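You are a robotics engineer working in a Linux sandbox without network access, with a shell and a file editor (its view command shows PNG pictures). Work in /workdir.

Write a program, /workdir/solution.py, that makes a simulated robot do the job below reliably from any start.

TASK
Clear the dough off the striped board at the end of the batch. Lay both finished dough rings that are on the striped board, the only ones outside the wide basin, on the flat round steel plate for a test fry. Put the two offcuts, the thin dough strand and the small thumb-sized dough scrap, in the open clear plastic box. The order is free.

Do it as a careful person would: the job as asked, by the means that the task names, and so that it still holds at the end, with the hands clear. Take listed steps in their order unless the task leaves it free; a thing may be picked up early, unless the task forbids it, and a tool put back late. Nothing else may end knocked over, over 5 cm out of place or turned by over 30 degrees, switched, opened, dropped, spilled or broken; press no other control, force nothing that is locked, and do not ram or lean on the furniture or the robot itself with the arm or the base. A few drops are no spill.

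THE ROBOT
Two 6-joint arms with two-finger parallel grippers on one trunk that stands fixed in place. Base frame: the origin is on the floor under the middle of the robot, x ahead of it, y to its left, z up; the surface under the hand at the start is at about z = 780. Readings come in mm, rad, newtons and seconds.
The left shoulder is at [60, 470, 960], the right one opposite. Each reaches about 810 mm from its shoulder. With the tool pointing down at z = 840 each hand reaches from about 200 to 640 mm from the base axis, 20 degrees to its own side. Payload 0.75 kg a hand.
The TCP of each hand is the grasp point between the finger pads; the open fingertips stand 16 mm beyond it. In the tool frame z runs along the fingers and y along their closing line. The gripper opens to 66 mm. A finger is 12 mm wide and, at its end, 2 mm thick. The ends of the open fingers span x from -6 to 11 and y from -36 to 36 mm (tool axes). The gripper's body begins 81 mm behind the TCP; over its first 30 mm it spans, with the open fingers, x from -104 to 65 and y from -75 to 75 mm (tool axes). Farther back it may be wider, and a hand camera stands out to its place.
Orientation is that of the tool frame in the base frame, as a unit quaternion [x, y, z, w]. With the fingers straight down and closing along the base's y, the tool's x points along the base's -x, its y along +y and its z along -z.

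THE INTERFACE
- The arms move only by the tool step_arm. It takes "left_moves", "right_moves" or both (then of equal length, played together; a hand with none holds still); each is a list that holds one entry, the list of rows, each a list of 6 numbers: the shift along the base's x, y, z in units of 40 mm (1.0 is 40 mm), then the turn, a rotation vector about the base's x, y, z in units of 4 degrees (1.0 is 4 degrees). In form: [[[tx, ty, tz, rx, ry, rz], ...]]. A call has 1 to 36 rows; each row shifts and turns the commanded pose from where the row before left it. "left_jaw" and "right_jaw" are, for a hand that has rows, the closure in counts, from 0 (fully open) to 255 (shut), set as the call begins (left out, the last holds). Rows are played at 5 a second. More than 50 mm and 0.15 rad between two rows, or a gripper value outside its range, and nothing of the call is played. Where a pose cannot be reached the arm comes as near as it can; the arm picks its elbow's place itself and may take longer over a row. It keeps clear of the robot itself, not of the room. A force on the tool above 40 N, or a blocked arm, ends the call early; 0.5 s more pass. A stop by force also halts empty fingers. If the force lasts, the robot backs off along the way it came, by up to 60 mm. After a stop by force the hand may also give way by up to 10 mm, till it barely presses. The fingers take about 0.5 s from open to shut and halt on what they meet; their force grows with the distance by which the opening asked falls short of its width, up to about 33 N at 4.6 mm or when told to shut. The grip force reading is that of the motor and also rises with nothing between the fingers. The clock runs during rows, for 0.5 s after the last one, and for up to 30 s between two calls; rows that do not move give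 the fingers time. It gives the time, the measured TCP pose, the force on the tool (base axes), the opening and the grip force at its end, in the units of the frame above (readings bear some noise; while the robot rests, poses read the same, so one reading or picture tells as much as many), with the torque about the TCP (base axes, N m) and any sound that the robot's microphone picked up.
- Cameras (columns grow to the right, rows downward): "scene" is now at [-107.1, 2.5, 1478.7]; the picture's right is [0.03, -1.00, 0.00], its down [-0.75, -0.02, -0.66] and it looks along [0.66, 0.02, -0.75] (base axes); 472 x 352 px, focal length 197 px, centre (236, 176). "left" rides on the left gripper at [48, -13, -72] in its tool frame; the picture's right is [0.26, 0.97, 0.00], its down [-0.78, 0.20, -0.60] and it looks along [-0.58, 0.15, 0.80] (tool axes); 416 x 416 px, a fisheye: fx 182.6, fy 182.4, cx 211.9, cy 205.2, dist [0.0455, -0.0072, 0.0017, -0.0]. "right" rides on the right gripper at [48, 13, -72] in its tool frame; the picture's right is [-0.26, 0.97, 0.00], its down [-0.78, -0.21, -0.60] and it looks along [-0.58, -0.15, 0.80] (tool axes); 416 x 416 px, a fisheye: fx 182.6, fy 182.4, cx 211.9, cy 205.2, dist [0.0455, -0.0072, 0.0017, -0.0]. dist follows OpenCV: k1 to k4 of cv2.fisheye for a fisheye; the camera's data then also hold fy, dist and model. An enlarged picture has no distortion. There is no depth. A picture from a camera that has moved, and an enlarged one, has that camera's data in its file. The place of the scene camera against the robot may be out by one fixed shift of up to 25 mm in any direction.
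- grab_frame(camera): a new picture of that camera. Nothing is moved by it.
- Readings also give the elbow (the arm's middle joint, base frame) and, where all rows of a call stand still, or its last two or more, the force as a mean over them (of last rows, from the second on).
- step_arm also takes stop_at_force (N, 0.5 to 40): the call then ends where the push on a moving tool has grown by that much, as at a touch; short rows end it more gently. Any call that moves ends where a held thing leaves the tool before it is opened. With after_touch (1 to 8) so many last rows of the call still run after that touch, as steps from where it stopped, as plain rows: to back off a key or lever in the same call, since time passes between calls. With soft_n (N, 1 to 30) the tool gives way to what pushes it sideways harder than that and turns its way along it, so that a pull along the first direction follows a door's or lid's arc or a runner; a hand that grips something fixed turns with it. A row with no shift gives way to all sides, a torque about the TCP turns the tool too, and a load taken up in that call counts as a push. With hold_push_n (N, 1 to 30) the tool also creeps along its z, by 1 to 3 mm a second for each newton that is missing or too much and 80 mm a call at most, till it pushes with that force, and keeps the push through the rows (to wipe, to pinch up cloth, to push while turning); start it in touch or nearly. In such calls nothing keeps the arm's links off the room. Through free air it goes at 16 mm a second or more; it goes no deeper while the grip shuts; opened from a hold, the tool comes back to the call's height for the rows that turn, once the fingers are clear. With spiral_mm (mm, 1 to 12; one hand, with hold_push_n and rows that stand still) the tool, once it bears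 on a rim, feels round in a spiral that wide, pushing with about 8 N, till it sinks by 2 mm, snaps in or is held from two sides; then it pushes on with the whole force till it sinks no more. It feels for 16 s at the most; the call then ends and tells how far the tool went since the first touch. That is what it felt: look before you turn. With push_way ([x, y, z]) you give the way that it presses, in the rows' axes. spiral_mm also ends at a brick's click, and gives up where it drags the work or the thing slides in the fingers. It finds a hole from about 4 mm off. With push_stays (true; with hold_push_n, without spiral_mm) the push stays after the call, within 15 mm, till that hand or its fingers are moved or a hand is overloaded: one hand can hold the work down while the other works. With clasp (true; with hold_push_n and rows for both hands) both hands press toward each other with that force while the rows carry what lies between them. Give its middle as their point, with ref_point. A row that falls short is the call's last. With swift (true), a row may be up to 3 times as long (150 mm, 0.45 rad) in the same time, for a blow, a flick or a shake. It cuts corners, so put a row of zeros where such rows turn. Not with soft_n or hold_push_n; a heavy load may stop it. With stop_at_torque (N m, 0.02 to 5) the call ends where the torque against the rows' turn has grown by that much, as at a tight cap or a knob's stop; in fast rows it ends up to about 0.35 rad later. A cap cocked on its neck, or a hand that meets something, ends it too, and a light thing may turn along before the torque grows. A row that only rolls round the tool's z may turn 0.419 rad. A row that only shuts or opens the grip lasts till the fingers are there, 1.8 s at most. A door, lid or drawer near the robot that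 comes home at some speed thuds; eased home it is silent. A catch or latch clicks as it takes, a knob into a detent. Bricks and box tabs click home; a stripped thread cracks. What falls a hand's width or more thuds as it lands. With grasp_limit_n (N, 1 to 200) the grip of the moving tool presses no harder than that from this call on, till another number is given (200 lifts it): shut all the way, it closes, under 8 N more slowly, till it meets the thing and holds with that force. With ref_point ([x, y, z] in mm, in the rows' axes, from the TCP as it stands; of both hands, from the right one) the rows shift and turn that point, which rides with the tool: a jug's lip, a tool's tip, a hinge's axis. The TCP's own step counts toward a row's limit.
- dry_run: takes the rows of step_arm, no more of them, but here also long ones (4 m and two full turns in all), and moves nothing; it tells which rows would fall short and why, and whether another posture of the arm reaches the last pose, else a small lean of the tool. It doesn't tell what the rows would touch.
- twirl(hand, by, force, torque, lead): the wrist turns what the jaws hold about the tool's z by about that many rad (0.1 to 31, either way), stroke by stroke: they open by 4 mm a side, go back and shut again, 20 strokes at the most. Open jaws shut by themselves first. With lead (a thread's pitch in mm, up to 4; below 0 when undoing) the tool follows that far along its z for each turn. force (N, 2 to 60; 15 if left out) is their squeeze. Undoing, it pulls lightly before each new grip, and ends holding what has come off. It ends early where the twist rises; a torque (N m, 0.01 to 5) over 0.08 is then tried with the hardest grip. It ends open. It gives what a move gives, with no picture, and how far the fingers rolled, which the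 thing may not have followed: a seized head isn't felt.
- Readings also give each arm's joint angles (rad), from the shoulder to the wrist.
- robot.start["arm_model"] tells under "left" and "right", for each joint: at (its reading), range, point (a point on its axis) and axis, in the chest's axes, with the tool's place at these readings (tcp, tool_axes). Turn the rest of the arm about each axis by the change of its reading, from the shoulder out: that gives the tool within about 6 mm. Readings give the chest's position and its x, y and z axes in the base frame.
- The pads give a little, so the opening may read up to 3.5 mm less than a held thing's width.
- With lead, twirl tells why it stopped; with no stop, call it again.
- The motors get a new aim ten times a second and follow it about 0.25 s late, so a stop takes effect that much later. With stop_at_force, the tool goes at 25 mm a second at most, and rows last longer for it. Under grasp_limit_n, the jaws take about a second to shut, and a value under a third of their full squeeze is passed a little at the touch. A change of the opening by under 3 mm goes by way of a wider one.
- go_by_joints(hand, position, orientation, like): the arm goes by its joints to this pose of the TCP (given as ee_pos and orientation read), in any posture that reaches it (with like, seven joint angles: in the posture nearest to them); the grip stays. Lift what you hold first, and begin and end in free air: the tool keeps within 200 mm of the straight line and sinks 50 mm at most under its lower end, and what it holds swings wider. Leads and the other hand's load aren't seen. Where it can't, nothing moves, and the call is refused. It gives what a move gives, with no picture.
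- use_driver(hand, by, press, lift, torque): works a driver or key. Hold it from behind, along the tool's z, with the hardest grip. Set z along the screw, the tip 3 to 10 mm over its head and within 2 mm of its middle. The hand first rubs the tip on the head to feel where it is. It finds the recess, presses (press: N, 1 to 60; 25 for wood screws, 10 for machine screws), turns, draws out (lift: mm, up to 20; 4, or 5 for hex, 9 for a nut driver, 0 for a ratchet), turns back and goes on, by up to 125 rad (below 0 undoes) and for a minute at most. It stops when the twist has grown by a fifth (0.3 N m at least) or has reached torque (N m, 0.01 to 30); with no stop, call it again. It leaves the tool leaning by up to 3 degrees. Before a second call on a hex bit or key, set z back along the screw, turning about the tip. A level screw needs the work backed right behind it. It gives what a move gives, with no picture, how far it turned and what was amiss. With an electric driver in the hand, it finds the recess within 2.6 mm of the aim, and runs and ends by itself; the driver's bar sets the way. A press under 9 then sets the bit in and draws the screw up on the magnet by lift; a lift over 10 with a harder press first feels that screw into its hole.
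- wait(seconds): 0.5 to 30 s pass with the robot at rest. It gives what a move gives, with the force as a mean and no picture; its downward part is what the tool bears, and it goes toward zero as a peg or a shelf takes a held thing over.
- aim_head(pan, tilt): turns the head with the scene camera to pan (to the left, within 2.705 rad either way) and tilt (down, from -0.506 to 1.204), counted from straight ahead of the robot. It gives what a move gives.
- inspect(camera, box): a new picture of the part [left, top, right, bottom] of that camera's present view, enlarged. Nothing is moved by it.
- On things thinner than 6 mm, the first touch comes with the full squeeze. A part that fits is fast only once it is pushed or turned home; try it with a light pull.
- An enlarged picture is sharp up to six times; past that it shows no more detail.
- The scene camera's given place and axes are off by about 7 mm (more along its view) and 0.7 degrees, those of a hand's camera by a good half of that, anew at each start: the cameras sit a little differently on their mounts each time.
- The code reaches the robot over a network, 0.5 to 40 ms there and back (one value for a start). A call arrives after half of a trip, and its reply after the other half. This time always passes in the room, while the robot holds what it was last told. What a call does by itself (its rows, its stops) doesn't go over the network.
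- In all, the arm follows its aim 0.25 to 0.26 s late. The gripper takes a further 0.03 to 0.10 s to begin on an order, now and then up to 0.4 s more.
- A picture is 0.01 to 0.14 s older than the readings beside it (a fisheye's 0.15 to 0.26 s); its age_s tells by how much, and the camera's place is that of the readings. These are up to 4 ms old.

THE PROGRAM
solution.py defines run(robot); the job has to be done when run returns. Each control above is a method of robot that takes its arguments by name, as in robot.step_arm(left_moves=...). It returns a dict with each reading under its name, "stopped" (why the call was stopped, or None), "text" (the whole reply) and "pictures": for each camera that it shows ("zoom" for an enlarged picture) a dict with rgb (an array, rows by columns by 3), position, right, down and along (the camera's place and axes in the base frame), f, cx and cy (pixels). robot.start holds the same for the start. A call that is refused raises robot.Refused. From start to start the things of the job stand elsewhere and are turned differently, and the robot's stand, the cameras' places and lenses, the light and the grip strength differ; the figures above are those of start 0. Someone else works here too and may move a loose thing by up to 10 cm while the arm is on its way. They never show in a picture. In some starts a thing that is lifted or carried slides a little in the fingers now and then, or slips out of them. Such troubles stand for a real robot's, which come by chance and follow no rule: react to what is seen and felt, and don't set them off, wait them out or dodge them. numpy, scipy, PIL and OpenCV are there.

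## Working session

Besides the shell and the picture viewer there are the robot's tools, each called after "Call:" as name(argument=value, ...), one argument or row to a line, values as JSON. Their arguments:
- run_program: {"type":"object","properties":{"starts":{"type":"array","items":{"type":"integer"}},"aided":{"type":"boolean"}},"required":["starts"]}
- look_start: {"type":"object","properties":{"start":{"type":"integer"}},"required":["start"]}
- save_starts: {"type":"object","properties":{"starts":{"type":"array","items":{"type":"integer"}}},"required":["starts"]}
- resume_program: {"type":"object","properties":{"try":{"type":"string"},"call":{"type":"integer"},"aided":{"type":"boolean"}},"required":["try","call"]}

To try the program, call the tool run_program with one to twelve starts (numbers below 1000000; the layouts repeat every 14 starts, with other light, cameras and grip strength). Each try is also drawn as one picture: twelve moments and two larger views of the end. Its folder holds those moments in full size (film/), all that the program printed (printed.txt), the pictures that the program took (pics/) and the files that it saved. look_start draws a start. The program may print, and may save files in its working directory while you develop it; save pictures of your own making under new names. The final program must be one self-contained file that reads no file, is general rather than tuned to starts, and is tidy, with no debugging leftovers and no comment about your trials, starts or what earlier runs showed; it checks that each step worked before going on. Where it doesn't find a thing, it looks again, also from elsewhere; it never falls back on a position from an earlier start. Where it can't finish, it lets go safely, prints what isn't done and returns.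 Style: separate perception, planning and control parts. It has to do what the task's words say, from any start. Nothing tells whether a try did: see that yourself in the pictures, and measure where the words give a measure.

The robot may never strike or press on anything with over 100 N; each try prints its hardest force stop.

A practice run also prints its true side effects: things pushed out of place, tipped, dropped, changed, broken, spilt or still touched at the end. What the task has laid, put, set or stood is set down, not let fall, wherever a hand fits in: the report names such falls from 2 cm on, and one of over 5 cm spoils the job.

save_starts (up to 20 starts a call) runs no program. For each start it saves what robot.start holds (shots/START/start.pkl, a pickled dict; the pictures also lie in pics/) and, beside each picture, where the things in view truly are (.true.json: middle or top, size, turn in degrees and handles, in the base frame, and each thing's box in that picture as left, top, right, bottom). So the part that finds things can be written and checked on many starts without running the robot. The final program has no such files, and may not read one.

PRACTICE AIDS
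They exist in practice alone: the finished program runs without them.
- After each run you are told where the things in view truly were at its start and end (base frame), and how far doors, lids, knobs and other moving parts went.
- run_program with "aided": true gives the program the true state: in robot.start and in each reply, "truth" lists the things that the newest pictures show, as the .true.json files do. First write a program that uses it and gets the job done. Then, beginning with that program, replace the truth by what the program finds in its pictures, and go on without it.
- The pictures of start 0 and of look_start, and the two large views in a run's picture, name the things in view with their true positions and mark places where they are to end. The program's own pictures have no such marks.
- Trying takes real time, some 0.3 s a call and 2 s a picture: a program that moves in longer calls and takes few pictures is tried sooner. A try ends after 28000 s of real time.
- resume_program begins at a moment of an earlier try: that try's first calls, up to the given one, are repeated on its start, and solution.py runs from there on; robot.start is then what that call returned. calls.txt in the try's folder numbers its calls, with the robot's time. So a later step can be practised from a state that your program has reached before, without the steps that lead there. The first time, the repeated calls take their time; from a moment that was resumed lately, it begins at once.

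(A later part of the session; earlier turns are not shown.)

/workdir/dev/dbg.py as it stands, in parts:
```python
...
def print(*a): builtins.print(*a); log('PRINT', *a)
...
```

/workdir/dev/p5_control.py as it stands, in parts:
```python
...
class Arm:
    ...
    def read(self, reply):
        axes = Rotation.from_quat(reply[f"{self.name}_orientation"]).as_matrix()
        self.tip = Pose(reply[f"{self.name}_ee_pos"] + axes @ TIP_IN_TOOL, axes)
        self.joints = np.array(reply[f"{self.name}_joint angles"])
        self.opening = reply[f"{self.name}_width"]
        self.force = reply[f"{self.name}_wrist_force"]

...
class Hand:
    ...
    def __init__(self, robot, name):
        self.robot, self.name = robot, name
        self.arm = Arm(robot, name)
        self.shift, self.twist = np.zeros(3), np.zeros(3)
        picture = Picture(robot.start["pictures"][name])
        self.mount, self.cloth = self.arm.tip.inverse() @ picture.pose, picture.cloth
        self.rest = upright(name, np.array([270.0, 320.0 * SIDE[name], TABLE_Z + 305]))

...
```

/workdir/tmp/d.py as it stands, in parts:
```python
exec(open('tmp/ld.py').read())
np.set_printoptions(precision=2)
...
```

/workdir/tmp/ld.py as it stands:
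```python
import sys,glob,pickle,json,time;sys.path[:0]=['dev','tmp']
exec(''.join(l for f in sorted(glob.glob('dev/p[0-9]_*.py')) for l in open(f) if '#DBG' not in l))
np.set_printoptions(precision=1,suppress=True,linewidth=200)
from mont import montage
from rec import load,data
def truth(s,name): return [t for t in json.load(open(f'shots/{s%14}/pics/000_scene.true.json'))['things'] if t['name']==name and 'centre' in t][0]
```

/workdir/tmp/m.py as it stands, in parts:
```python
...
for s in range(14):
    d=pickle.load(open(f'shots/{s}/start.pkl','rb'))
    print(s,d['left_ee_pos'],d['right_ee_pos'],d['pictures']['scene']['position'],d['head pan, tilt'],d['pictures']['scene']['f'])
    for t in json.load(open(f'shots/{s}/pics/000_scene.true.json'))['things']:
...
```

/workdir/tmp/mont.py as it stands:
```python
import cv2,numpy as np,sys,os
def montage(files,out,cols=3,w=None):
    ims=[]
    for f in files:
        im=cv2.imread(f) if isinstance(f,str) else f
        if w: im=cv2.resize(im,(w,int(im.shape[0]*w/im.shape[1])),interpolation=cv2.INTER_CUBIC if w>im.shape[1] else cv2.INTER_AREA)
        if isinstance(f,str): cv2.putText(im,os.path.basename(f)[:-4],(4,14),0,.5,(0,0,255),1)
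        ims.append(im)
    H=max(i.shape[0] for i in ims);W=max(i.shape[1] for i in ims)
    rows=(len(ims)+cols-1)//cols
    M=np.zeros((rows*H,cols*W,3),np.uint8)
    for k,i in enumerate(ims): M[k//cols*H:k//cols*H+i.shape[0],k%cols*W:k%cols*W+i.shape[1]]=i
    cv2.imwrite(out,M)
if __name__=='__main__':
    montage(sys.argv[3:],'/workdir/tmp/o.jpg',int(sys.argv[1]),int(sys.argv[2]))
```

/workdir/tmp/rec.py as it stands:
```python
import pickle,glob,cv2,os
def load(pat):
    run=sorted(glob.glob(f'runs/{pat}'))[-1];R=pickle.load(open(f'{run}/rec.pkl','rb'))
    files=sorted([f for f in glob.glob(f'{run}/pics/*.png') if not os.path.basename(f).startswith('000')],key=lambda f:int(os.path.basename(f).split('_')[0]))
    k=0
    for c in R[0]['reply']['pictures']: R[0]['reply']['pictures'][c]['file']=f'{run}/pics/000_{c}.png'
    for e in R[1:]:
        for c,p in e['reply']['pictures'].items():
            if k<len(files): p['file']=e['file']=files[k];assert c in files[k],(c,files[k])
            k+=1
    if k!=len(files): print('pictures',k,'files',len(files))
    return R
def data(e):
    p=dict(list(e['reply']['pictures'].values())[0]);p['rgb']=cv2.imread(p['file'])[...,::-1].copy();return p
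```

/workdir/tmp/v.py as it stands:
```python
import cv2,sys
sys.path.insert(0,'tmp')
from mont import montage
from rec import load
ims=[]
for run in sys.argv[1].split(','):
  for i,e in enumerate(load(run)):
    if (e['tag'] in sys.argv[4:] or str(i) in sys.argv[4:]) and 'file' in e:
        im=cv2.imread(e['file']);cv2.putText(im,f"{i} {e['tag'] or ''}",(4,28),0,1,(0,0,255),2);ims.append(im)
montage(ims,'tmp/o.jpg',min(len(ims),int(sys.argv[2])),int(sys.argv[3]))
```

Call:
run_program(
  starts=[2,3,4,5,6,11],
  aided=true,
)

```text
start 2: the program ran to its end; ended at 212 s after 208 calls; force stops 0; side effects: none; picture: runs/014_start2/film.png
truly, at the start (base frame, mm): steel plate top [400.0, 120.0, 784.0], turned -90.0 degrees; dough ring middle [480.0, -40.0, 798.0]; dough strand middle [541.0, -190.0, 798.0]; food box middle [327.0, -130.0, 810.0], turned -96.0 degrees; dough scrap middle [498.0, -271.0, 804.0]; striped board middle [540.0, -157.0, 788.0], turned -90.0 degrees; steel plate middle [400.0, 120.0, 792.0], turned -90.0 degrees; pail lid middle [601.0, 369.0, 1048.0], turned -90.0 degrees
truly, at the end (base frame, mm): steel plate top [392.0, 123.0, 784.0], turned -91.0 degrees; dough strand middle [314.0, -144.0, 787.0]; food box middle [327.0, -130.0, 810.0], turned -96.0 degrees; dough scrap middle [330.0, -122.0, 792.0]; pail handle middle [536.0, 452.0, 982.0], turned to -0.0 degrees (shut 0.0, open 200.0); pail lid middle [601.0, 369.0, 1048.0], turned -90.0 degrees; bottle cap middle [340.0, 650.0, 1028.0], turned -90.0 degrees; white pail middle [601.0, 369.0, 916.0], turned -90.0 degrees; steel plate middle [392.0, 123.0, 792.0], turned -91.0 degrees; green water bottle middle [340.0, 650.0, 907.0],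 turned -90.0 degrees; lid middle [400.0, -620.0, 798.0], turned -90.0 degrees; striped board middle [543.0, -154.0, 788.0], turned -90.0 degrees
truly, parts that move: pail handle turns from 0 (shut) to 200 (open) degrees: -0 at the start, -0 to -0 on the way, -0 at the end; hanging ring turns from -1 (shut) to 100 (open) degrees: -0.4 at the start, -0.4 to -0.4 on the way, -0.4 at the end

start 3: the program ran to its end; ended at 212 s after 212 calls; force stops 0; side effects: none; picture: runs/014_start3/film.png
truly, at the start (base frame, mm): dough ring middle [510.0, 60.0, 798.0]; steel plate top [350.0, 220.0, 784.0], turned -90.0 degrees; dough ring middle [430.0, 60.0, 798.0]; dough strand middle [491.0, -90.0, 798.0]; food box middle [287.0, -195.0, 810.0], turned -104.0 degrees; dough scrap middle [448.0, -171.0, 804.0]; steel plate middle [350.0, 220.0, 792.0], turned -90.0 degrees; striped board middle [490.0, -57.0, 788.0], turned -90.0 degrees; pail lid middle [550.0, 470.0, 1048.0], turned -90.0 degrees; white pail middle [550.0, 470.0, 916.0], turned -90.0 degrees; pail handle middle [486.0, 552.0, 982.0], turned to -0.0 degrees (shut 0.0, open 200.0)
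truly, at the end (base frame, mm): dough ring middle [327.0, 232.0, 786.0]; steel plate top [353.0, 228.0, 784.0], turned -90.0 degrees; dough ring middle [380.0, 227.0, 786.0]; dough strand middle [281.0, -211.0, 786.0]; food box middle [287.0, -195.0, 810.0], turned -104.0 degrees; dough scrap middle [293.0, -184.0, 793.0]; pail lid middle [550.0, 470.0, 1048.0], turned -90.0 degrees; pail handle middle [486.0, 552.0, 982.0], turned to -0.0 degrees (shut 0.0, open 200.0); steel plate middle [353.0, 228.0, 792.0], turned -90.0 degrees; lid middle [350.0, -520.0, 798.0], turned -90.0 degrees; white pail middle [550.0, 470.0, 916.0], turned -90.0 degrees; hanging ring middle [490.0, 106.0, 785.0], turned to -0.4 degrees (shut -1.0, open 100.0)
truly, parts that move: pail handle turns from 0 (shut) to 200 (open) degrees: -0 at the start, -0 to -0 on the way, -0 at the end; hanging ring turns from -1 (shut) to 100 (open) degrees: -0.4 at the start, -0.4 to -0.4 on the way, -0.4 at the end

start 4: the program ran to its end; ended at 209 s after 210 calls; force stops 0; side effects: none; picture: runs/014_start4/film.png
truly, at the start (base frame, mm): steel plate top [350.0, 220.0, 784.0], turned -90.0 degrees; dough ring middle [430.0, 60.0, 798.0]; dough strand middle [491.0, -90.0, 798.0]; food box middle [264.0, -160.0, 810.0], turned 109.0 degrees; dough scrap middle [448.0, -171.0, 804.0]; striped board middle [490.0, -57.0, 788.0], turned -90.0 degrees; steel plate middle [350.0, 220.0, 792.0], turned -90.0 degrees; pail lid middle [550.0, 470.0, 1048.0], turned -90.0 degrees; white pail middle [550.0, 470.0, 916.0], turned -90.0 degrees; pail handle middle [486.0, 552.0, 982.0], turned to -0.0 degrees (shut 0.0, open 200.0); dough lump middle [730.0, -162.0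, 812.0]
truly, at the end (base frame, mm): dough ring middle [323.0, 235.0, 786.0]; steel plate top [351.0, 225.0, 784.0], turned -90.0 degrees; dough ring middle [369.0, 213.0, 786.0]; dough strand middle [270.0, -177.0, 787.0]; food box middle [264.0, -160.0, 810.0], turned 109.0 degrees; dough scrap middle [260.0, -147.0, 793.0]; pail lid middle [550.0, 470.0, 1048.0], turned -90.0 degrees; pail handle middle [486.0, 552.0, 982.0], turned to -0.0 degrees (shut 0.0, open 200.0); steel plate middle [351.0, 225.0, 792.0], turned -90.0 degrees; lid middle [350.0, -520.0, 798.0], turned -90.0 degrees; white pail middle [550.0, 470.0, 916.0], turned -90.0 degrees; hanging ring middle [488.0, 105.0, 785.0], turned to -0.4 degrees (shut -1.0, open 100.0)
truly, parts that move: pail handle turns from 0 (shut) to 200 (open) degrees: -0 at the start, -0 to -0 on the way, -0 at the end; hanging ring turns from -1 (shut) to 100 (open) degrees: -0.4 at the start, -0.4 to -0.4 on the way, -0.4 at the end

start 5: the program ran to its end; ended at 219 s after 209 calls; force stops 0; side effects: none; picture: runs/014_start5/film.png
truly, at the start (base frame, mm): steel plate top [400.0, 220.0, 784.0], turned -90.0 degrees; dough strand middle [541.0, -90.0, 798.0]; food box middle [362.0, -204.0, 810.0], turned -89.0 degrees; dough scrap middle [498.0, -171.0, 804.0]; steel plate middle [400.0, 220.0, 792.0], turned -90.0 degrees; striped board middle [540.0, -57.0, 788.0], turned -90.0 degrees; pail lid middle [600.0, 470.0, 1048.0], turned -90.0 degrees; white pail middle [600.0, 470.0, 916.0], turned -90.0 degrees; pail handle middle [536.0, 552.0, 982.0], turned to -0.0 degrees (shut 0.0, open 200.0)
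truly, at the end (base frame, mm): dough ring middle [366.0, 217.0, 786.0]; steel plate top [389.0, 209.0, 784.0], turned -90.0 degrees; dough ring middle [419.0, 193.0, 786.0]; dough strand middle [357.0, -215.0, 786.0]; food box middle [362.0, -204.0, 810.0], turned -89.0 degrees; dough scrap middle [362.0, -193.0, 793.0]; steel plate middle [389.0, 209.0, 792.0], turned -90.0 degrees; pail lid middle [600.0, 470.0, 1048.0], turned -90.0 degrees; lid middle [400.0, -520.0, 798.0], turned -90.0 degrees; white pail middle [600.0, 470.0, 916.0], turned -90.0 degrees
truly, parts that move: pail handle turns from 0 (shut) to 200 (open) degrees: -0 at the start, -0 to -0 on the way, -0 at the end; hanging ring turns from -1 (shut) to 100 (open) degrees: -0.4 at the start, -0.4 to -0.4 on the way, -0.4 at the end

start 6: the program ran to its end; ended at 159 s after 140 calls; force stops 0; side effects: none; picture: runs/014_start6/film.png
truly, at the start (base frame, mm): steel plate top [350.0, 220.0, 784.0], turned -90.0 degrees; dough strand middle [491.0, -90.0, 798.0]; food box middle [264.0, -194.0, 810.0], turned -84.0 degrees; dough scrap middle [448.0, -171.0, 804.0]; steel plate middle [350.0, 220.0, 792.0], turned -90.0 degrees; striped board middle [490.0, -57.0, 788.0], turned -90.0 degrees; pail lid middle [550.0, 470.0, 1048.0], turned -90.0 degrees; white pail middle [550.0, 470.0, 916.0], turned -90.0 degrees; pail handle middle [486.0, 552.0, 982.0], turned to -0.0 degrees (shut 0.0, open 200.0)
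truly, at the end (base frame, mm): dough ring middle [309.0, 220.0, 786.0]; steel plate top [341.0, 213.0, 784.0], turned -90.0 degrees; dough ring middle [360.0, 196.0, 786.0]; dough strand middle [492.0, -89.0, 798.0]; food box middle [264.0, -194.0, 810.0], turned -84.0 degrees; dough scrap middle [448.0, -170.0, 804.0]; striped board middle [491.0, -56.0, 788.0], turned -90.0 degrees; hanging ring middle [490.0, 106.0, 785.0], turned to -0.4 degrees (shut -1.0, open 100.0); dough lump middle [730.0, -162.0, 812.0]; steel mixing bowl middle [735.0, -202.0, 821.0], turned -90.0 degrees; pail lid middle [550.0, 470.0, 1048.0], turned -90.0 degrees; pail handle middle [486.0, 552.0, 982.0], turned to -0.0 degrees (shut 0.0, open 200.0); steel plate middle [341.0, 213.0, 792.0], turned -90.0 degrees; white pail middle [550.0, 470.0, 916.0], turned -90.0 degrees
truly, parts that move: pail handle turns from 0 (shut) to 200 (open) degrees: -0 at the start, -0 to -0 on the way, -0 at the end; hanging ring turns from -1 (shut) to 100 (open) degrees: -0.4 at the start, -0.4 to -0.4 on the way, -0.4 at the end
Looking again: the right hand does not see the board where it was.
Looking again: the right hand does not see the board where it was.
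Looking again: the right hand does not see the board where it was.
Looking again: the right hand does not see the board where it was.
Looking again: the right hand does not see the board where it was.
Not done: 1 strand not seen at the box.
Not done: 1 scrap not seen at the box.

start 11: the program ran to its end; ended at 209 s after 201 calls; force stops 0; side effects: none; picture: runs/014_start11/film.png
truly, at the start (base frame, mm): dough ring middle [560.0, 10.0, 798.0]; steel plate top [400.0, 170.0, 784.0], turned -90.0 degrees; dough ring middle [480.0, 10.0, 798.0]; dough strand middle [541.0, -140.0, 798.0]; food box middle [319.0, -33.0, 810.0], turned -174.0 degrees; dough scrap middle [498.0, -221.0, 804.0]; pail lid middle [600.0, 420.0, 1048.0], turned -90.0 degrees; pail handle middle [536.0, 502.0, 982.0], turned to -0.0 degrees (shut 0.0, open 200.0); steel plate middle [400.0, 170.0, 792.0], turned -90.0 degrees; white pail middle [600.0, 420.0, 916.0], turned -90.0 degrees; striped board middle [540.0, -107.0, 788.0], turned -90.0 degrees; hanging ring middle [537.0, 55.0, 785.0], turned to -0.4 degrees (shut -1.0, open 100.0); small steel dish middle [774.0, 300.0, 869.0], turned -90.0 degrees; small steel tin lid middle [773.0, 305.0, 846.0], turned -90.0 degrees; bottle cap middle [340.0, 700.0, 1028.0], turned -90.0 degrees; small steel tin middle [773.0, 305.0, 815.0], turned -90.0 degrees
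truly, at the end (base frame, mm): dough ring middle [369.0, 172.0, 786.0]; steel plate top [393.0, 164.0, 784.0], turned -90.0 degrees; dough ring middle [419.0, 157.0, 786.0]; dough strand middle [304.0, -48.0, 787.0]; food box middle [319.0, -33.0, 810.0], turned -174.0 degrees; dough scrap middle [335.0, -38.0, 792.0]; pail handle middle [536.0, 502.0, 982.0], turned to -0.0 degrees (shut 0.0, open 200.0); pail lid middle [600.0, 420.0, 1048.0], turned -90.0 degrees; steel plate middle [393.0, 164.0, 792.0], turned -90.0 degrees; white pail middle [600.0, 420.0, 916.0], turned -90.0 degrees; lid middle [400.0, -570.0, 798.0], turned -90.0 degrees; green water bottle middle [340.0, 700.0, 907.0], turned -90.0 degrees
truly, parts that move: pail handle turns from 0 (shut) to 200 (open) degrees: -0 at the start, -0 to -0 on the way, -0 at the end; hanging ring turns from -1 (shut) to 100 (open) degrees: -0.4 at the start, -0.4 to -0.4 on the way, -0.4 at the end
```

```bash
cd /workdir && grep -E "calib|===|locate f|TABLE" runs/014_start6/log.txt | head -16; sed -n '/===== strand/,$p' runs/014_start6/log.txt | head -5;  grep -c STUCK runs/014*/log.txt; grep -h -E "MOVED|locate failed" runs/014_start{2,3,4,5,11}/log.txt; grep -h "held area" runs/014*/log.txt | awk '{printf "%s ",$3}'; echo; grep -v '^  pic' runs/014_start5/log.txt | grep -B7 -A4 -m1 "TRUTH set" | cut -c1-170; i=$(sed -n '/===== strand/,$p' runs/014_start6/log.txt | grep -m1 '^  pic' | awk '{print $2}'); python tmp/v.py 014_start6 4 380 9 11 13 $i
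```

```text
calib left [-1.9 -3.3 -0.1]
calib left [-1.8 -3.4 -0.1]
calib right [-0.9 -2.2  2.1]
calib right [-1.1 -2.3  2.4]
TABLE [495.4 -75. ] [352.2 202.1] [ 270.9 -208.3] 97 rise -16.0
===== ring left [517.9  45.  796. ] yaw -53 lean 15 w 22.8
TABLE [495.4 -74.9] [347.7 199.7] [ 270.7 -208.4] 97 rise -16.0
===== ring left [438.   44.1 796. ] yaw -48 lean 0 w 24.8
TABLE [496.7 -74.1] [344.  195.2] [ 270.7 -208.2] 97 rise -16.1
===== strand right [498.3 -97.8 796. ] yaw 0 lean 2 w 6.2
locate failed
locate failed
TABLE [496.6 -74.1] [344.1 195. ] [ 270.9 -208.4] 97 rise -16.1
===== strand right [501.8 -98.3 796. ] yaw -10 lean 3 w 6.5
locate failed
locate failed
===== strand right [498.3 -97.8 796. ] yaw 0 lean 2 w 6.2
  mv r 21 [498.5 -97.8 911.2] err [  1.6  -0.2 -10.6] [-1.1  1.3 -0.1] sl [ 1.1 -0.5] F [-21.2, -19.9, -4.9] w 36.0
  pic 101 ['right'] 
locate failed
  mv r 2 [496.9 -74.1 911.2] err [-1.5 -0.6 -5.2] [-0.4  0.5  0.1] sl [-1.1  0.5] F [17.4, 14.7, 0.1] w 36.0
runs/014_start11/log.txt:4
runs/014_start2/log.txt:6
runs/014_start3/log.txt:6
runs/014_start4/log.txt:6
runs/014_start5/log.txt:6
runs/014_start6/log.txt:0
MOVED dough strand [541.0, -191.0, 798.0] [543.0, -181.0, 911.0]
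MOVED dough strand [543.0, -181.0, 911.0] [326.0, -139.0, 921.0]
MOVED dough strand [326.0, -139.0, 921.0] [325.0, -138.0, 795.0]
MOVED dough strand [324.0, -138.0, 797.0] [316.0, -134.0, 788.0]
MOVED dough scrap [498.0, -271.0, 804.0] [500.0, -270.0, 869.0]
MOVED dough scrap [500.0, -270.0, 869.0] [332.0, -122.0, 874.0]
MOVED dough scrap [330.0, -120.0, 874.0] [330.0, -122.0, 795.0]
MOVED dough strand [315.0, -141.0, 787.0] [318.0, -140.0, 801.0]
MOVED dough strand [318.0, -140.0, 801.0] [314.0, -144.0, 787.0]
MOVED dough strand [492.0, -89.0, 798.0] [496.0, -86.0, 832.0]
MOVED dough strand [496.0, -86.0, 832.0] [493.0, -85.0, 892.0]
MOVED dough strand [493.0, -85.0, 892.0] [283.0, -204.0, 903.0]
MOVED dough strand [283.0, -204.0, 903.0] [283.0, -207.0, 786.0]
MOVED dough scrap [449.0, -170.0, 804.0] [453.0, -167.0, 815.0]
MOVED dough scrap [453.0, -167.0, 815.0] [449.0, -170.0, 866.0]
MOVED dough scrap [449.0, -170.0, 866.0] [292.0, -185.0, 876.0]
MOVED dough scrap [292.0, -185.0, 876.0] [292.0, -185.0, 794.0]
MOVED dough strand [491.0, -89.0, 798.0] [491.0, -81.0, 902.0]
MOVED dough strand [491.0, -82.0, 902.0] [265.0, -173.0, 896.0]
MOVED dough strand [265.0, -173.0, 896.0] [265.0, -171.0, 788.0]
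MOVED dough scrap [448.0, -171.0, 804.0] [450.0, -167.0, 875.0]
MOVED dough scrap [450.0, -167.0, 875.0] [259.0, -151.0, 879.0]
MOVED dough scrap [259.0, -151.0, 879.0] [260.0, -150.0, 797.0]
MOVED dough strand [541.0, -90.0, 798.0] [543.0, -83.0, 903.0]
MOVED dough strand [543.0, -83.0, 903.0] [353.0, -205.0, 898.0]
MOVED dough strand [353.0, -204.0, 898.0] [354.0, -213.0, 788.0]
MOVED dough scrap [498.0, -171.0, 804.0] [500.0, -167.0, 872.0]
MOVED dough scrap [500.0, -167.0, 872.0] [361.0, -193.0, 879.0]
MOVED dough scrap [361.0, -193.0, 879.0] [363.0, -193.0, 797.0]
MOVED dough strand [541.0, -139.0, 798.0] [540.0, -134.0, 902.0]
MOVED dough strand [540.0, -133.0, 902.0] [309.0, -45.0, 897.0]
MOVED dough strand [309.0, -45.0, 897.0] [312.0, -47.0, 788.0]
MOVED dough scrap [498.0, -221.0, 804.0] [500.0, -216.0, 870.0]
MOVED dough scrap [500.0, -216.0, 870.0] [334.0, -39.0, 871.0]
MOVED dough scrap [334.0, -39.0, 871.0] [335.0, -38.0, 795.0]
119.25 102.5 0.0 139.75 114.75 0.0 100.0 92.5 11.0 0.0 333.25 348.5 21.0 30.75 27.75 137.75 134.0 0.0 121.25 111.25 0.0 115.0 105.75 38.75 12.25 13.0 339.0 326.5 327.75 34.25 30.25 51.75 159.25 145.75 0.0 159.5 179.0 161.75 0.0 39.0 61.75 58.25 19.75 17.75 13.5 279.5 298.0 313.25 34.5 46.25 42.5 160.5 151.0 0.0 170.25 159.75 0.0 78.5 77.0 42.25 25.25 31.0 324.75 325.25 11.0 20.0 60.75 137.75 116.75 0.0 181.25 155.25 0.0 82.0 54.0 16.75 8.25 15.0 337.75 352.75 25.75 28.5 18.75 171.0 154.5 0.0 176.75 160.5 1.75 
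  touch 3.9 0.0
  mv l 1 [376.3 223.1 787.3] err [-0.2  0.   1.3] [ 0.   0.1 -0. ] sl [1.1 0.5] F [0.8, -0.5, 7.1] w 17.9
  touch 3.2 1.3
  mv l 1 [376.  223.1 786.6] err [ 0.6 -0.2  0.6] [-0.1 -0.1  0.1] sl [1.1 0.5] F [-0.5, 0.7, 9.9] w 17.9
  touch 1.8 1.9
  mv l 1 [376.7 222.9 785.2] err [ 0.5 -0.4  1.9] [-0.2 -0.2 -0.1] sl [1.1 0.5] F [-3.6, 3.5, 13.1] w 17.9
  touch 1.7 3.8
TRUTH set dough ring [375.0, 230.0, 786.0] top 788.0 sides [11.2 22.4 10.6 23.6] z [785. 788. 788. 788.] tip [362.6 245.7 787.5]
  jaws 35.9 35.8 [363.4 245.7 788. ] [4.6, -4.4, 0.9]
  mv l 4 [376.2 223.2 818.6] err [ 4.5 -4.  10.4] [-0.3 -1.  -0.3] sl [-1.1 -0.5] F [0.0, 1.0, -10.0] w 36.0
held area 0.0
  mv l 2 [380.7 219.2 863.6] err [ 0.2 -0.5 -1.6] [-0.1  0.  -0.1] sl [-1.1 -0.5] F [-0.2, 0.3, -10.1] w 36.0
```

View /workdir/tmp/o.jpg

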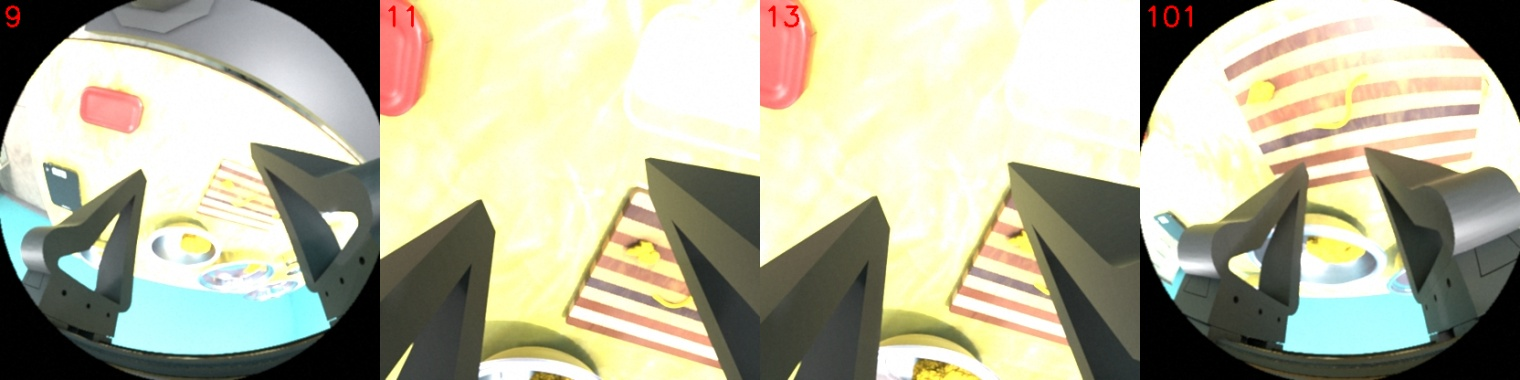

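Call:
save_starts(
  starts=[14,15,16,17,18,19,20,21,22,23,24,25,26,27,34,48,62,76,90,104],
)

```text
shots/14: start.pkl, pics/000_scene.true.json, pics/000_right.true.json, pics/000_left.true.json
shots/15: start.pkl, pics/000_scene.true.json, pics/000_right.true.json, pics/000_left.true.json
shots/16: start.pkl, pics/000_scene.true.json, pics/000_right.true.json, pics/000_left.true.json
shots/17: start.pkl, pics/000_scene.true.json, pics/000_right.true.json, pics/000_left.true.json
shots/18: start.pkl, pics/000_scene.true.json, pics/000_right.true.json, pics/000_left.true.json
shots/19: start.pkl, pics/000_scene.true.json, pics/000_right.true.json, pics/000_left.true.json
shots/20: start.pkl, pics/000_scene.true.json, pics/000_right.true.json, pics/000_left.true.json
shots/21: start.pkl, pics/000_scene.true.json, pics/000_right.true.json, pics/000_left.true.json
shots/22: start.pkl, pics/000_scene.true.json, pics/000_right.true.json, pics/000_left.true.json
shots/23: start.pkl, pics/000_scene.true.json, pics/000_right.true.json, pics/000_left.true.json
shots/24: start.pkl, pics/000_scene.true.json, pics/000_right.true.json, pics/000_left.true.json
shots/25: start.pkl, pics/000_scene.true.json, pics/000_right.true.json, pics/000_left.true.json
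shots/26: start.pkl, pics/000_scene.true.json, pics/000_right.true.json, pics/000_left.true.json
shots/27: start.pkl, pics/000_scene.true.json, pics/000_right.true.json, pics/000_left.true.json
shots/34: start.pkl, pics/000_scene.true.json, pics/000_right.true.json, pics/000_left.true.json
shots/48: start.pkl, pics/000_scene.true.json, pics/000_right.true.json, pics/000_left.true.json
shots/62: start.pkl, pics/000_scene.true.json, pics/000_right.true.json, pics/000_left.true.json
shots/76: start.pkl, pics/000_scene.true.json, pics/000_right.true.json, pics/000_left.true.json
shots/90: start.pkl, pics/000_scene.true.json, pics/000_right.true.json, pics/000_left.true.json
shots/104: start.pkl, pics/000_scene.true.json, pics/000_right.true.json, pics/000_left.true.json
```

```bash
cd /workdir && cat > tmp/e.py <<'EOF'
exec(open('tmp/ld.py').read())
import os
ims=[]
for s in sorted(map(int,os.listdir('shots')),key=lambda s:(s%14,s)):
    st=pickle.load(open(f'shots/{s}/start.pkl','rb'));o=[]
    for c in('left','right','scene'):
        im=st['pictures'][c]['rgb'];o.append('%s %4.1f%%'%(c,100*(im[...,1]>250).mean()))
        if c!='scene' and (s<14 or s%14==6 and c=='right'):
            im=im[...,::-1].copy();cv2.putText(im,f'{s}{c[0]}',(4,40),0,1.5,(0,0,255),3);ims.append(im)
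    print(s,*o,np.array(st['left_ee_pos']).round(),np.array(st['right_ee_pos']).round())
montage(ims,'tmp/o.jpg',9,170)
EOF
python tmp/e.py
```

```text
0 left  1.2% right  0.1% scene  0.2% [ 286.   45. 1054.] [ 280. -217. 1151.]
14 left  0.0% right  0.0% scene  0.0% [ 352.   31. 1024.] [ 298. -192. 1124.]
1 left  0.2% right  0.0% scene  0.1% [ 328.  135. 1046.] [ 320. -151. 1027.]
15 left  0.1% right  0.0% scene  0.1% [ 300.  190. 1093.] [ 323. -146. 1027.]
2 left  5.8% right  0.0% scene  0.1% [ 274.   96. 1061.] [ 371. -192. 1027.]
16 left  0.0% right  0.1% scene  0.1% [ 332.  122. 1051.] [ 332. -125. 1047.]
3 left  0.1% right  0.0% scene  0.2% [ 322.  148. 1047.] [ 340.  -99. 1048.]
17 left  0.0% right  5.0% scene  0.0% [ 371.  194. 1027.] [ 320. -152. 1064.]
4 left  0.0% right  0.0% scene  0.1% [ 300.  189. 1089.] [ 342.  -92. 1026.]
18 left  0.9% right  5.4% scene  0.2% [ 308.  176. 1062.] [ 275.  -91. 1076.]
5 left  0.0% right  0.0% scene  0.1% [ 373.  189. 1026.] [ 336. -113. 1026.]
19 left 10.5% right 12.8% scene  2.2% [ 314.  164. 1067.] [ 324. -144. 1028.]
6 left  0.0% right 41.6% scene  0.0% [ 305.  180. 1100.] [ 271. -102. 1066.]
20 left  1.0% right  0.1% scene  0.0% [ 372.  192. 1026.] [ 332. -121. 1026.]
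34 left  0.0% right  0.0% scene  0.0% [ 305.  181. 1084.] [ 272. -100. 1065.]
48 left  0.0% right  0.0% scene  0.4% [ 315.  162. 1077.] [ 324. -143. 1060.]
62 left  0.0% right  5.2% scene  0.3% [ 264.  121. 1077.] [ 318. -155. 1027.]
76 left  1.2% right  0.0% scene  0.0% [ 372.  190. 1026.] [ 334. -116. 1026.]
90 left  0.6% right  1.8% scene  0.1% [ 326.  138. 1026.] [ 326. -137. 1026.]
104 left  0.0% right  0.0% scene  0.0% [ 270.  106. 1063.] [ 326. -139. 1027.]
7 left  0.9% right  0.0% scene  1.5% [ 328.  133. 1051.] [ 326. -139. 1026.]
21 left  2.8% right  0.1% scene  0.1% [ 273.   99. 1082.] [ 326. -137. 1027.]
8 left  1.4% right  0.0% scene  0.4% [ 345.  238. 1096.] [ 340.  -98. 1026.]
22 left  0.9% right  1.4% scene  2.4% [ 301.  187. 1086.] [ 285.  -55. 1070.]
9 left  0.4% right  0.2% scene  0.7% [ 318.  156. 1027.] [ 344.  -83. 1026.]
23 left  0.0% right  0.0% scene  0.1% [ 427.  299. 1027.] [ 347.  -70. 1026.]
10 left  3.5% right  0.0% scene  4.3% [ 316.  274. 1125.] [ 353.  -31. 1025.]
24 left  0.0% right  0.0% scene  0.2% [ 336.  319. 1049.] [ 352.  -36. 1026.]
11 left  0.6% right  0.0% scene  0.1% [ 402.  280. 1027.] [ 343.  -88. 1025.]
25 left  1.7% right  0.2% scene  0.4% [ 394.  232. 1026.] [ 282.  -70. 1049.]
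12 left  1.4% right  0.0% scene  0.0% [ 372.  192. 1027.] [ 330. -127. 1026.]
26 left  0.0% right  0.0% scene  0.2% [ 329.  132. 1027.] [ 343.  -88. 1025.]
13 left  0.0% right  0.2% scene  0.1% [ 270.  105. 1069.] [ 334. -117. 1052.]
27 left  2.2% right  4.1% scene  0.0% [ 367.  199. 1027.] [ 332. -122. 1026.]
```

View /workdir/tmp/o.jpg

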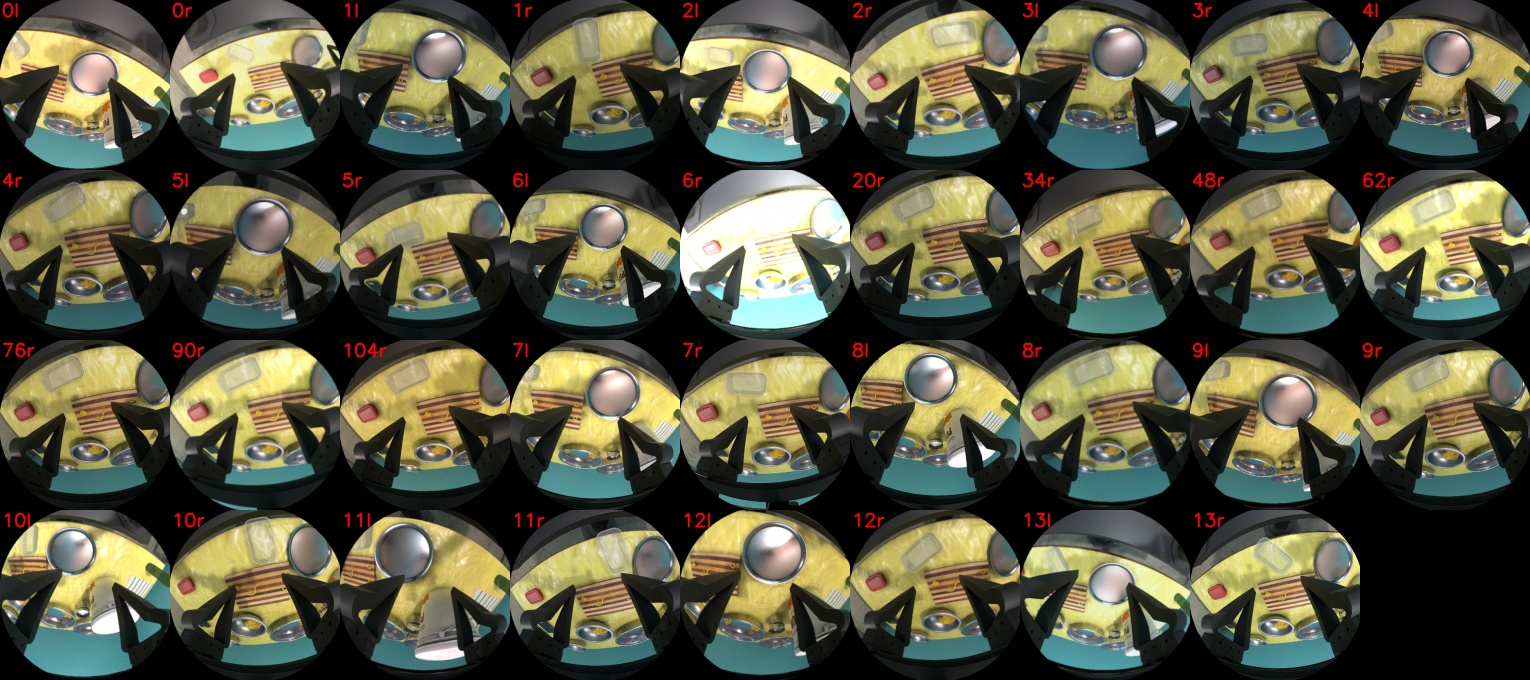

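```bash
cd /workdir && cat build.sh && wc -l dev/*.py && cat dev/p0_head.py dev/p1_picture.py
```

```text
#!/bin/bash
# build.sh final | dbg | snap
cd /workdir
if [ "$1" = final ]; then cat dev/p[0-9]_*.py | grep -v '#DBG' > solution.py
else (cat dev/p[0-9]_*.py; sed "s/__SNAP__/$([ "$1" = snap ] && echo True || echo False)/" dev/dbg.py; [ -n "$2" ] && cat $2) > solution.py; fi
python -c "import ast;ast.parse(open('solution.py').read())" && wc -l solution.py
   37 dev/dbg.py
   30 dev/geo0.py
   38 dev/lib0.py
  147 dev/p0_head.py
  166 dev/p1_picture.py
  202 dev/p2_things.py
  124 dev/p3_dough.py
  200 dev/p4_plan.py
  246 dev/p5_control.py
  179 dev/p6_job.py
 1369 total
"""Clear the dough off the striped board: the rings onto the steel plate, the offcuts into the box.

The head camera maps the table. A hand's true pose in that map is measured with its own camera,
against the board's stripes and its own fingertips. Lengths are in mm, angles in rad.
"""
import copy
import itertools
from collections import Counter
from dataclasses import dataclass, field, replace

import cv2
import numpy as np
from scipy import ndimage
from scipy.optimize import least_squares, minimize
from scipy.signal import find_peaks
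from scipy.spatial.transform import Rotation

DEG = np.pi / 180
UP = np.array([0.0, 0.0, 1.0])

# Sizes of the things.
TABLE_Z = 780.0
BOARD_Z = TABLE_Z + 16
BOARD_HALF = np.array([149.0, 104.2])
PLATE_FLOOR_Z = TABLE_Z + 4
PLATE_RIM_Z = TABLE_Z + 25
PLATE_RADIUS = 127.0
BOX_FLOOR_Z = TABLE_Z + 4
BOX_RIM_Z = TABLE_Z + 61
BOX_RIM_HALF = np.array([81.0, 45.0])
BOX_FOOT_HALF = np.array([70.0, 35.0])
BOX_CORNER = 20.0

# The robot's build. The "tip" is the middle between the ends of the two fingers.
SIDE = {"left": 1, "right": -1}
SHOULDER = {name: np.array([60.0, 470.0 * side, 960.0]) for name, side in SIDE.items()}
TIP_IN_TOOL = np.array([2.5, 0.0, 16.0])
TIP_HALF_WIDTH = 5.1
WRIST_TO_TIP = 216.0
FULL_OPENING = 66.0
TOOL_DOWN = np.diag([-1.0, 1.0, -1.0])


@dataclass
class Handling:
    """How a kind of dough is moved. It is soft, so the fingers shut to a width, not to a force."""
    goal: str
    height: float
    span: float         # dough across this span counts as lying between the fingers
    narrowness: float   # how much a narrow place to grip is worth
    squeeze: float      # the share of its width that the fingers leave it
    hang: float         # how far it may hang below the fingers

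    def closure(self, width):
        return self.squeeze * width if self.squeeze else 2.0


HANDLING = {
    "ring": Handling("plate", height=4, span=50, narrowness=-1.5, squeeze=0.8, hang=12),
    "strand": Handling("box", height=4, span=28, narrowness=3.0, squeeze=0.0, hang=55),
    "scrap": Handling("box", height=17, span=66, narrowness=2.0, squeeze=0.75, hang=12),
}
BATCH = Counter(ring=2, strand=1, scrap=1)


# ======================================================================================
# Geometry
# ======================================================================================

def turn(vector):
    return Rotation.from_rotvec(vector).as_matrix()


def turn_vector(matrix):
    return Rotation.from_matrix(matrix).as_rotvec()


def heading(angle):
    return np.array([np.cos(angle), np.sin(angle)])


def angle_of(vector):
    return float(np.arctan2(vector[1], vector[0]))


def wrap(angle, period=2 * np.pi):
    return (angle + period / 2) % period - period / 2


def length(vectors):
    return np.linalg.norm(vectors, axis=-1)


def at_height(xy, z):
    xy = np.asarray(xy, float)[..., :2]
    return np.concatenate([xy, np.full_like(xy[..., :1], z)], axis=-1)


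def rectangle_distance(xy, half, corner=0.0):
    """Signed distance to a centred rectangle with round corners; below zero inside."""
    q = np.abs(xy[..., :2]) - half + corner
    return length(np.maximum(q, 0)) + np.minimum(q.max(axis=-1), 0) - corner


@dataclass
class Pose:
    p: np.ndarray
    R: np.ndarray

    @staticmethod
    def flat(xy, yaw=0.0):
        return Pose(at_height(xy, 0.0), turn(yaw * UP))

    @property
    def yaw(self):
        return angle_of(self.R[:, 0])

    def __matmul__(self, other):
        return Pose(self.to_world(other.p), self.R @ other.R)

    def inverse(self):
        return Pose(-self.R.T @ self.p, self.R.T)

    def to_world(self, points):
        return np.asarray(points, float) @ self.R.T + self.p

    def to_local(self, points):
        return (np.asarray(points, float) - self.p) @ self.R

    def moved(self, shift, rotation=(0, 0, 0)):
        return Pose(self.p + shift, turn(rotation) @ self.R)


class Grid:
    """Square cells on a level plane; rows run along the frame's x, columns along its y."""

    def __init__(self, frame, half, z, cell):
        self.frame, self.z, self.cell = frame, z, cell
        self.middle = np.ceil(np.broadcast_to(half, 2) / cell).astype(int)
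        index = np.moveaxis(np.indices(2 * self.middle + 1), 0, -1)
        self.local = (index - self.middle) * cell
        self.points = self.point(index)

    def point(self, index):
        return self.frame.to_world(at_height((np.asarray(index) - self.middle) * self.cell, self.z))


# ======================================================================================
# Perception
# ======================================================================================

class Picture:
    """A picture with its camera, as layers that do not depend on exposure or colour cast.

    light is the log brightness; red and blue are log ratios to green, counted from the cloth's.
    """

    def __init__(self, data, cloth=None):
        u, _, vt = np.linalg.svd(np.array([data["right"], data["down"], data["along"]], float).T)
        self.pose = Pose(np.array(data["position"], float), u @ vt)
        self.focal = np.array([data["f"], data.get("fy", data["f"])], float)
        self.centre = np.array([data["cx"], data["cy"]], float) - 0.5
        self.fisheye = np.r_[1.0, data["dist"]] if data.get("model") == "fisheye" else None
        rgb = cv2.GaussianBlur(np.asarray(data["rgb"], np.float32), (0, 0), 0.7)
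        log = np.log(rgb + 8)
        self.size = np.array(rgb.shape[1::-1])
        self.light = (log[..., 0] + log[..., 1]) / 2
        red, blue = log[..., 0] - log[..., 1], log[..., 2] - log[..., 1]
        if cloth is None:
            yellow = (np.abs(red - 0.05) < 0.13) & (np.abs(blue + 0.58) < 0.25) & (self.light > 4.3)
            cloth = [np.median(layer[yellow]) for layer in (red, blue)] if yellow.any() else [0.05, -0.56]
        self.cloth = cloth
        self.red, self.blue = red - cloth[0], blue - cloth[1]
        self.usable = (rgb.max(axis=-1) > 22).astype(np.float32)

    def seen_from(self, pose):
        other = copy.copy(self)
        other.pose = pose
        return other

    def pixel(self, points):
        d = self.pose.to_local(points)
        if self.fisheye is None:
            return d[..., :2] / np.maximum(d[..., 2:], 1.0) * self.focal + self.centre
        radius = length(d[..., :2]) + 1e-9
        theta = np.arctan2(radius, d[..., 2])
        scale = theta * np.polyval(self.fisheye[::-1], theta ** 2) / radius
        return d[..., :2] * scale[..., None] * self.focal + self.centre

    def local_ray(self, pixels):
        xy = (np.asarray(pixels, float) - self.centre) / self.focal
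        radius = length(xy)[..., None] + 1e-9
        theta = np.arctan(radius)
        if self.fisheye is not None:
            for _ in range(8):
                theta = radius / np.polyval(self.fisheye[::-1], theta ** 2)
        return np.concatenate([xy / radius * np.sin(theta), np.cos(theta)], axis=-1)

    def point(self, pixels, z):
        return hit_level(self.pose.p, self.local_ray(pixels) @ self.pose.R.T, z)

    def sample(self, points):
        """The layers at an array of points in space."""
        uv = np.clip(self.pixel(points), -9, 9999).astype(np.float32)
        light, red, blue, usable = (cv2.remap(layer, uv[..., 0], uv[..., 1], cv2.INTER_LINEAR)
                                    for layer in (self.light, self.red, self.blue, self.usable))
        return Colours(light, red, blue, usable > 0.99)

    def colours(self):
        return Colours(self.light, self.red, self.blue, self.usable > 0.99)

    def hide(self, corners):
        """Leave out of all searches what the convex body with these corners covers."""
        share = np.linspace(0, 1, 6)[:, None, None, None]
        spans = share * corners[:, None] + (1 - share) * corners[None]
        pixels = np.clip(self.pixel(spans.reshape(-1, 3)), -5000, 5000).astype(np.int32)
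        cv2.fillConvexPoly(self.usable, cv2.convexHull(pixels), 0)


@dataclass
class Colours:
    light: np.ndarray
    red: np.ndarray
    blue: np.ndarray
    usable: np.ndarray

    def cloth(self):
        return self.usable & (np.abs(self.red) < 0.09) & (np.abs(self.blue + 0.03) < 0.2)

    def wood(self):
        return self.usable & (self.red > 0.13) & (self.red < 0.7) & (np.abs(self.blue - 0.25) < 0.3)

    def steel(self):
        return self.usable & (self.blue > 0.4) & (self.red < 0.25)

    def plastic(self):
        return self.usable & (np.abs(self.red + 0.03) < 0.1) & (self.blue > 0.15) & (self.blue < 0.55)


def hit_level(origin, rays, z):
    return origin + rays * (z - origin[2]) / np.minimum(rays[..., 2:], -1e-3)


def correlate(image, kernel):
    return cv2.filter2D(np.float32(image), -1, np.float32(kernel), borderType=cv2.BORDER_CONSTANT)


def peak(scores):
    """Index of the highest value of a 2D array, to a fraction of a cell, and that value."""
    inner = scores[1:-1, 1:-1]
    i, j = np.add(np.unravel_index(np.argmax(inner), inner.shape), 1)
    index = [i + vertex(*scores[i - 1:i + 2, j]), j + vertex(*scores[i, j - 1:j + 2])]
    return np.array(index), float(scores[i, j])


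def vertex(before, here, after):
    return np.clip((after - before) / np.maximum(4 * here - 2 * before - 2 * after, 1e-9), -0.5, 0.5)


# ---- The hand's own fingers ----

def finger_outline(side, opening):
    """The edges round a finger's end that the hand's camera sees, from the tip, in tool axes."""
    w = TIP_HALF_WIDTH
    outline = np.array([[w + 2.3, 8.5, -14], [w, 1.2, 0], [w, 0, 0], [-w, 0, 0], [-w - 5, 1.3, -16]])
    return (outline + [0, opening / 2, 0]) * [1, side, 1]


def finger_bodies(side, opening):
    """Convex bodies that enclose a finger, from the tip, in tool axes."""
    levels = [(1.5, 6.5, 3), (-38, 13, 24), (-48, 20, 40), (-80, 22, 44)]
    rings = [[[x, side * (opening / 2 + y), z] for x in (-half, half) for y in (-1.5, depth)]
             for z, half, depth in levels]
    return [np.array(lower + upper) for lower, upper in zip(rings, rings[1:])]


def find_finger(picture, side, opening):
    """Pixel of the middle of a finger's end, and the contrast of its outline there."""
    outline = picture.pixel(finger_outline(side, opening))
    end = picture.pixel([0, side * opening / 2, 0])
    brightness = np.exp(picture.light - np.percentile(picture.light, 90))
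    slope = [ndimage.gaussian_filter(brightness, 1.0, order=order) for order in ((0, 1), (1, 0))]
    reach = int(np.abs(outline - end).max()) + 3
    score = np.zeros_like(picture.light)
    for start, stop in zip(outline, outline[1:]):
        along = (stop - start) / length(stop - start)
        outward = side * (along[0] * slope[1] - along[1] * slope[0])
        askew = np.abs(along[0] * slope[0] + along[1] * slope[1])
        line = np.zeros((2 * reach + 1, 2 * reach + 1), np.uint8)
        ends = [tuple(int(v) for v in np.round((q - end + reach) * 16)) for q in (start, stop)]
        cv2.line(line, *ends, 255, 1, cv2.LINE_AA, 4)
        weight = min(length(stop - start), 25.0) / 80
        score += weight * correlate(np.sqrt(np.clip(outward - askew, 0, None)), line / line.sum())
    near = length(np.moveaxis(np.indices(score.shape), 0, -1) - end[::-1]) < 0.16 * picture.focal[0]
    index, contrast = peak(score * near)
    return index[::-1], contrast


def locate_camera_on_hand(picture, opening):
    """The camera's pose seen from the tip, given a picture posed roughly so; None if unsure."""
    first = picture.pose
    for _ in range(2):
        ends, contrast = zip(*(find_finger(picture, side, opening) for side in (-1, 1)))
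        rays = picture.local_ray(np.array(ends)) @ first.R.T
        span = np.array([0, opening, 0])
        ranges = np.linalg.lstsq(np.c_[-rays[0], rays[1]], span, rcond=None)[0]
        misfit = length(ranges[1] * rays[1] - ranges[0] * rays[0] - span)
        picture = picture.seen_from(Pose(-ranges @ rays / 2, first.R))
        if misfit > 0.04 * opening or length(picture.pose.p - first.p) > 30:
            return None
    return picture.pose if min(contrast) > 0.04 else None
```

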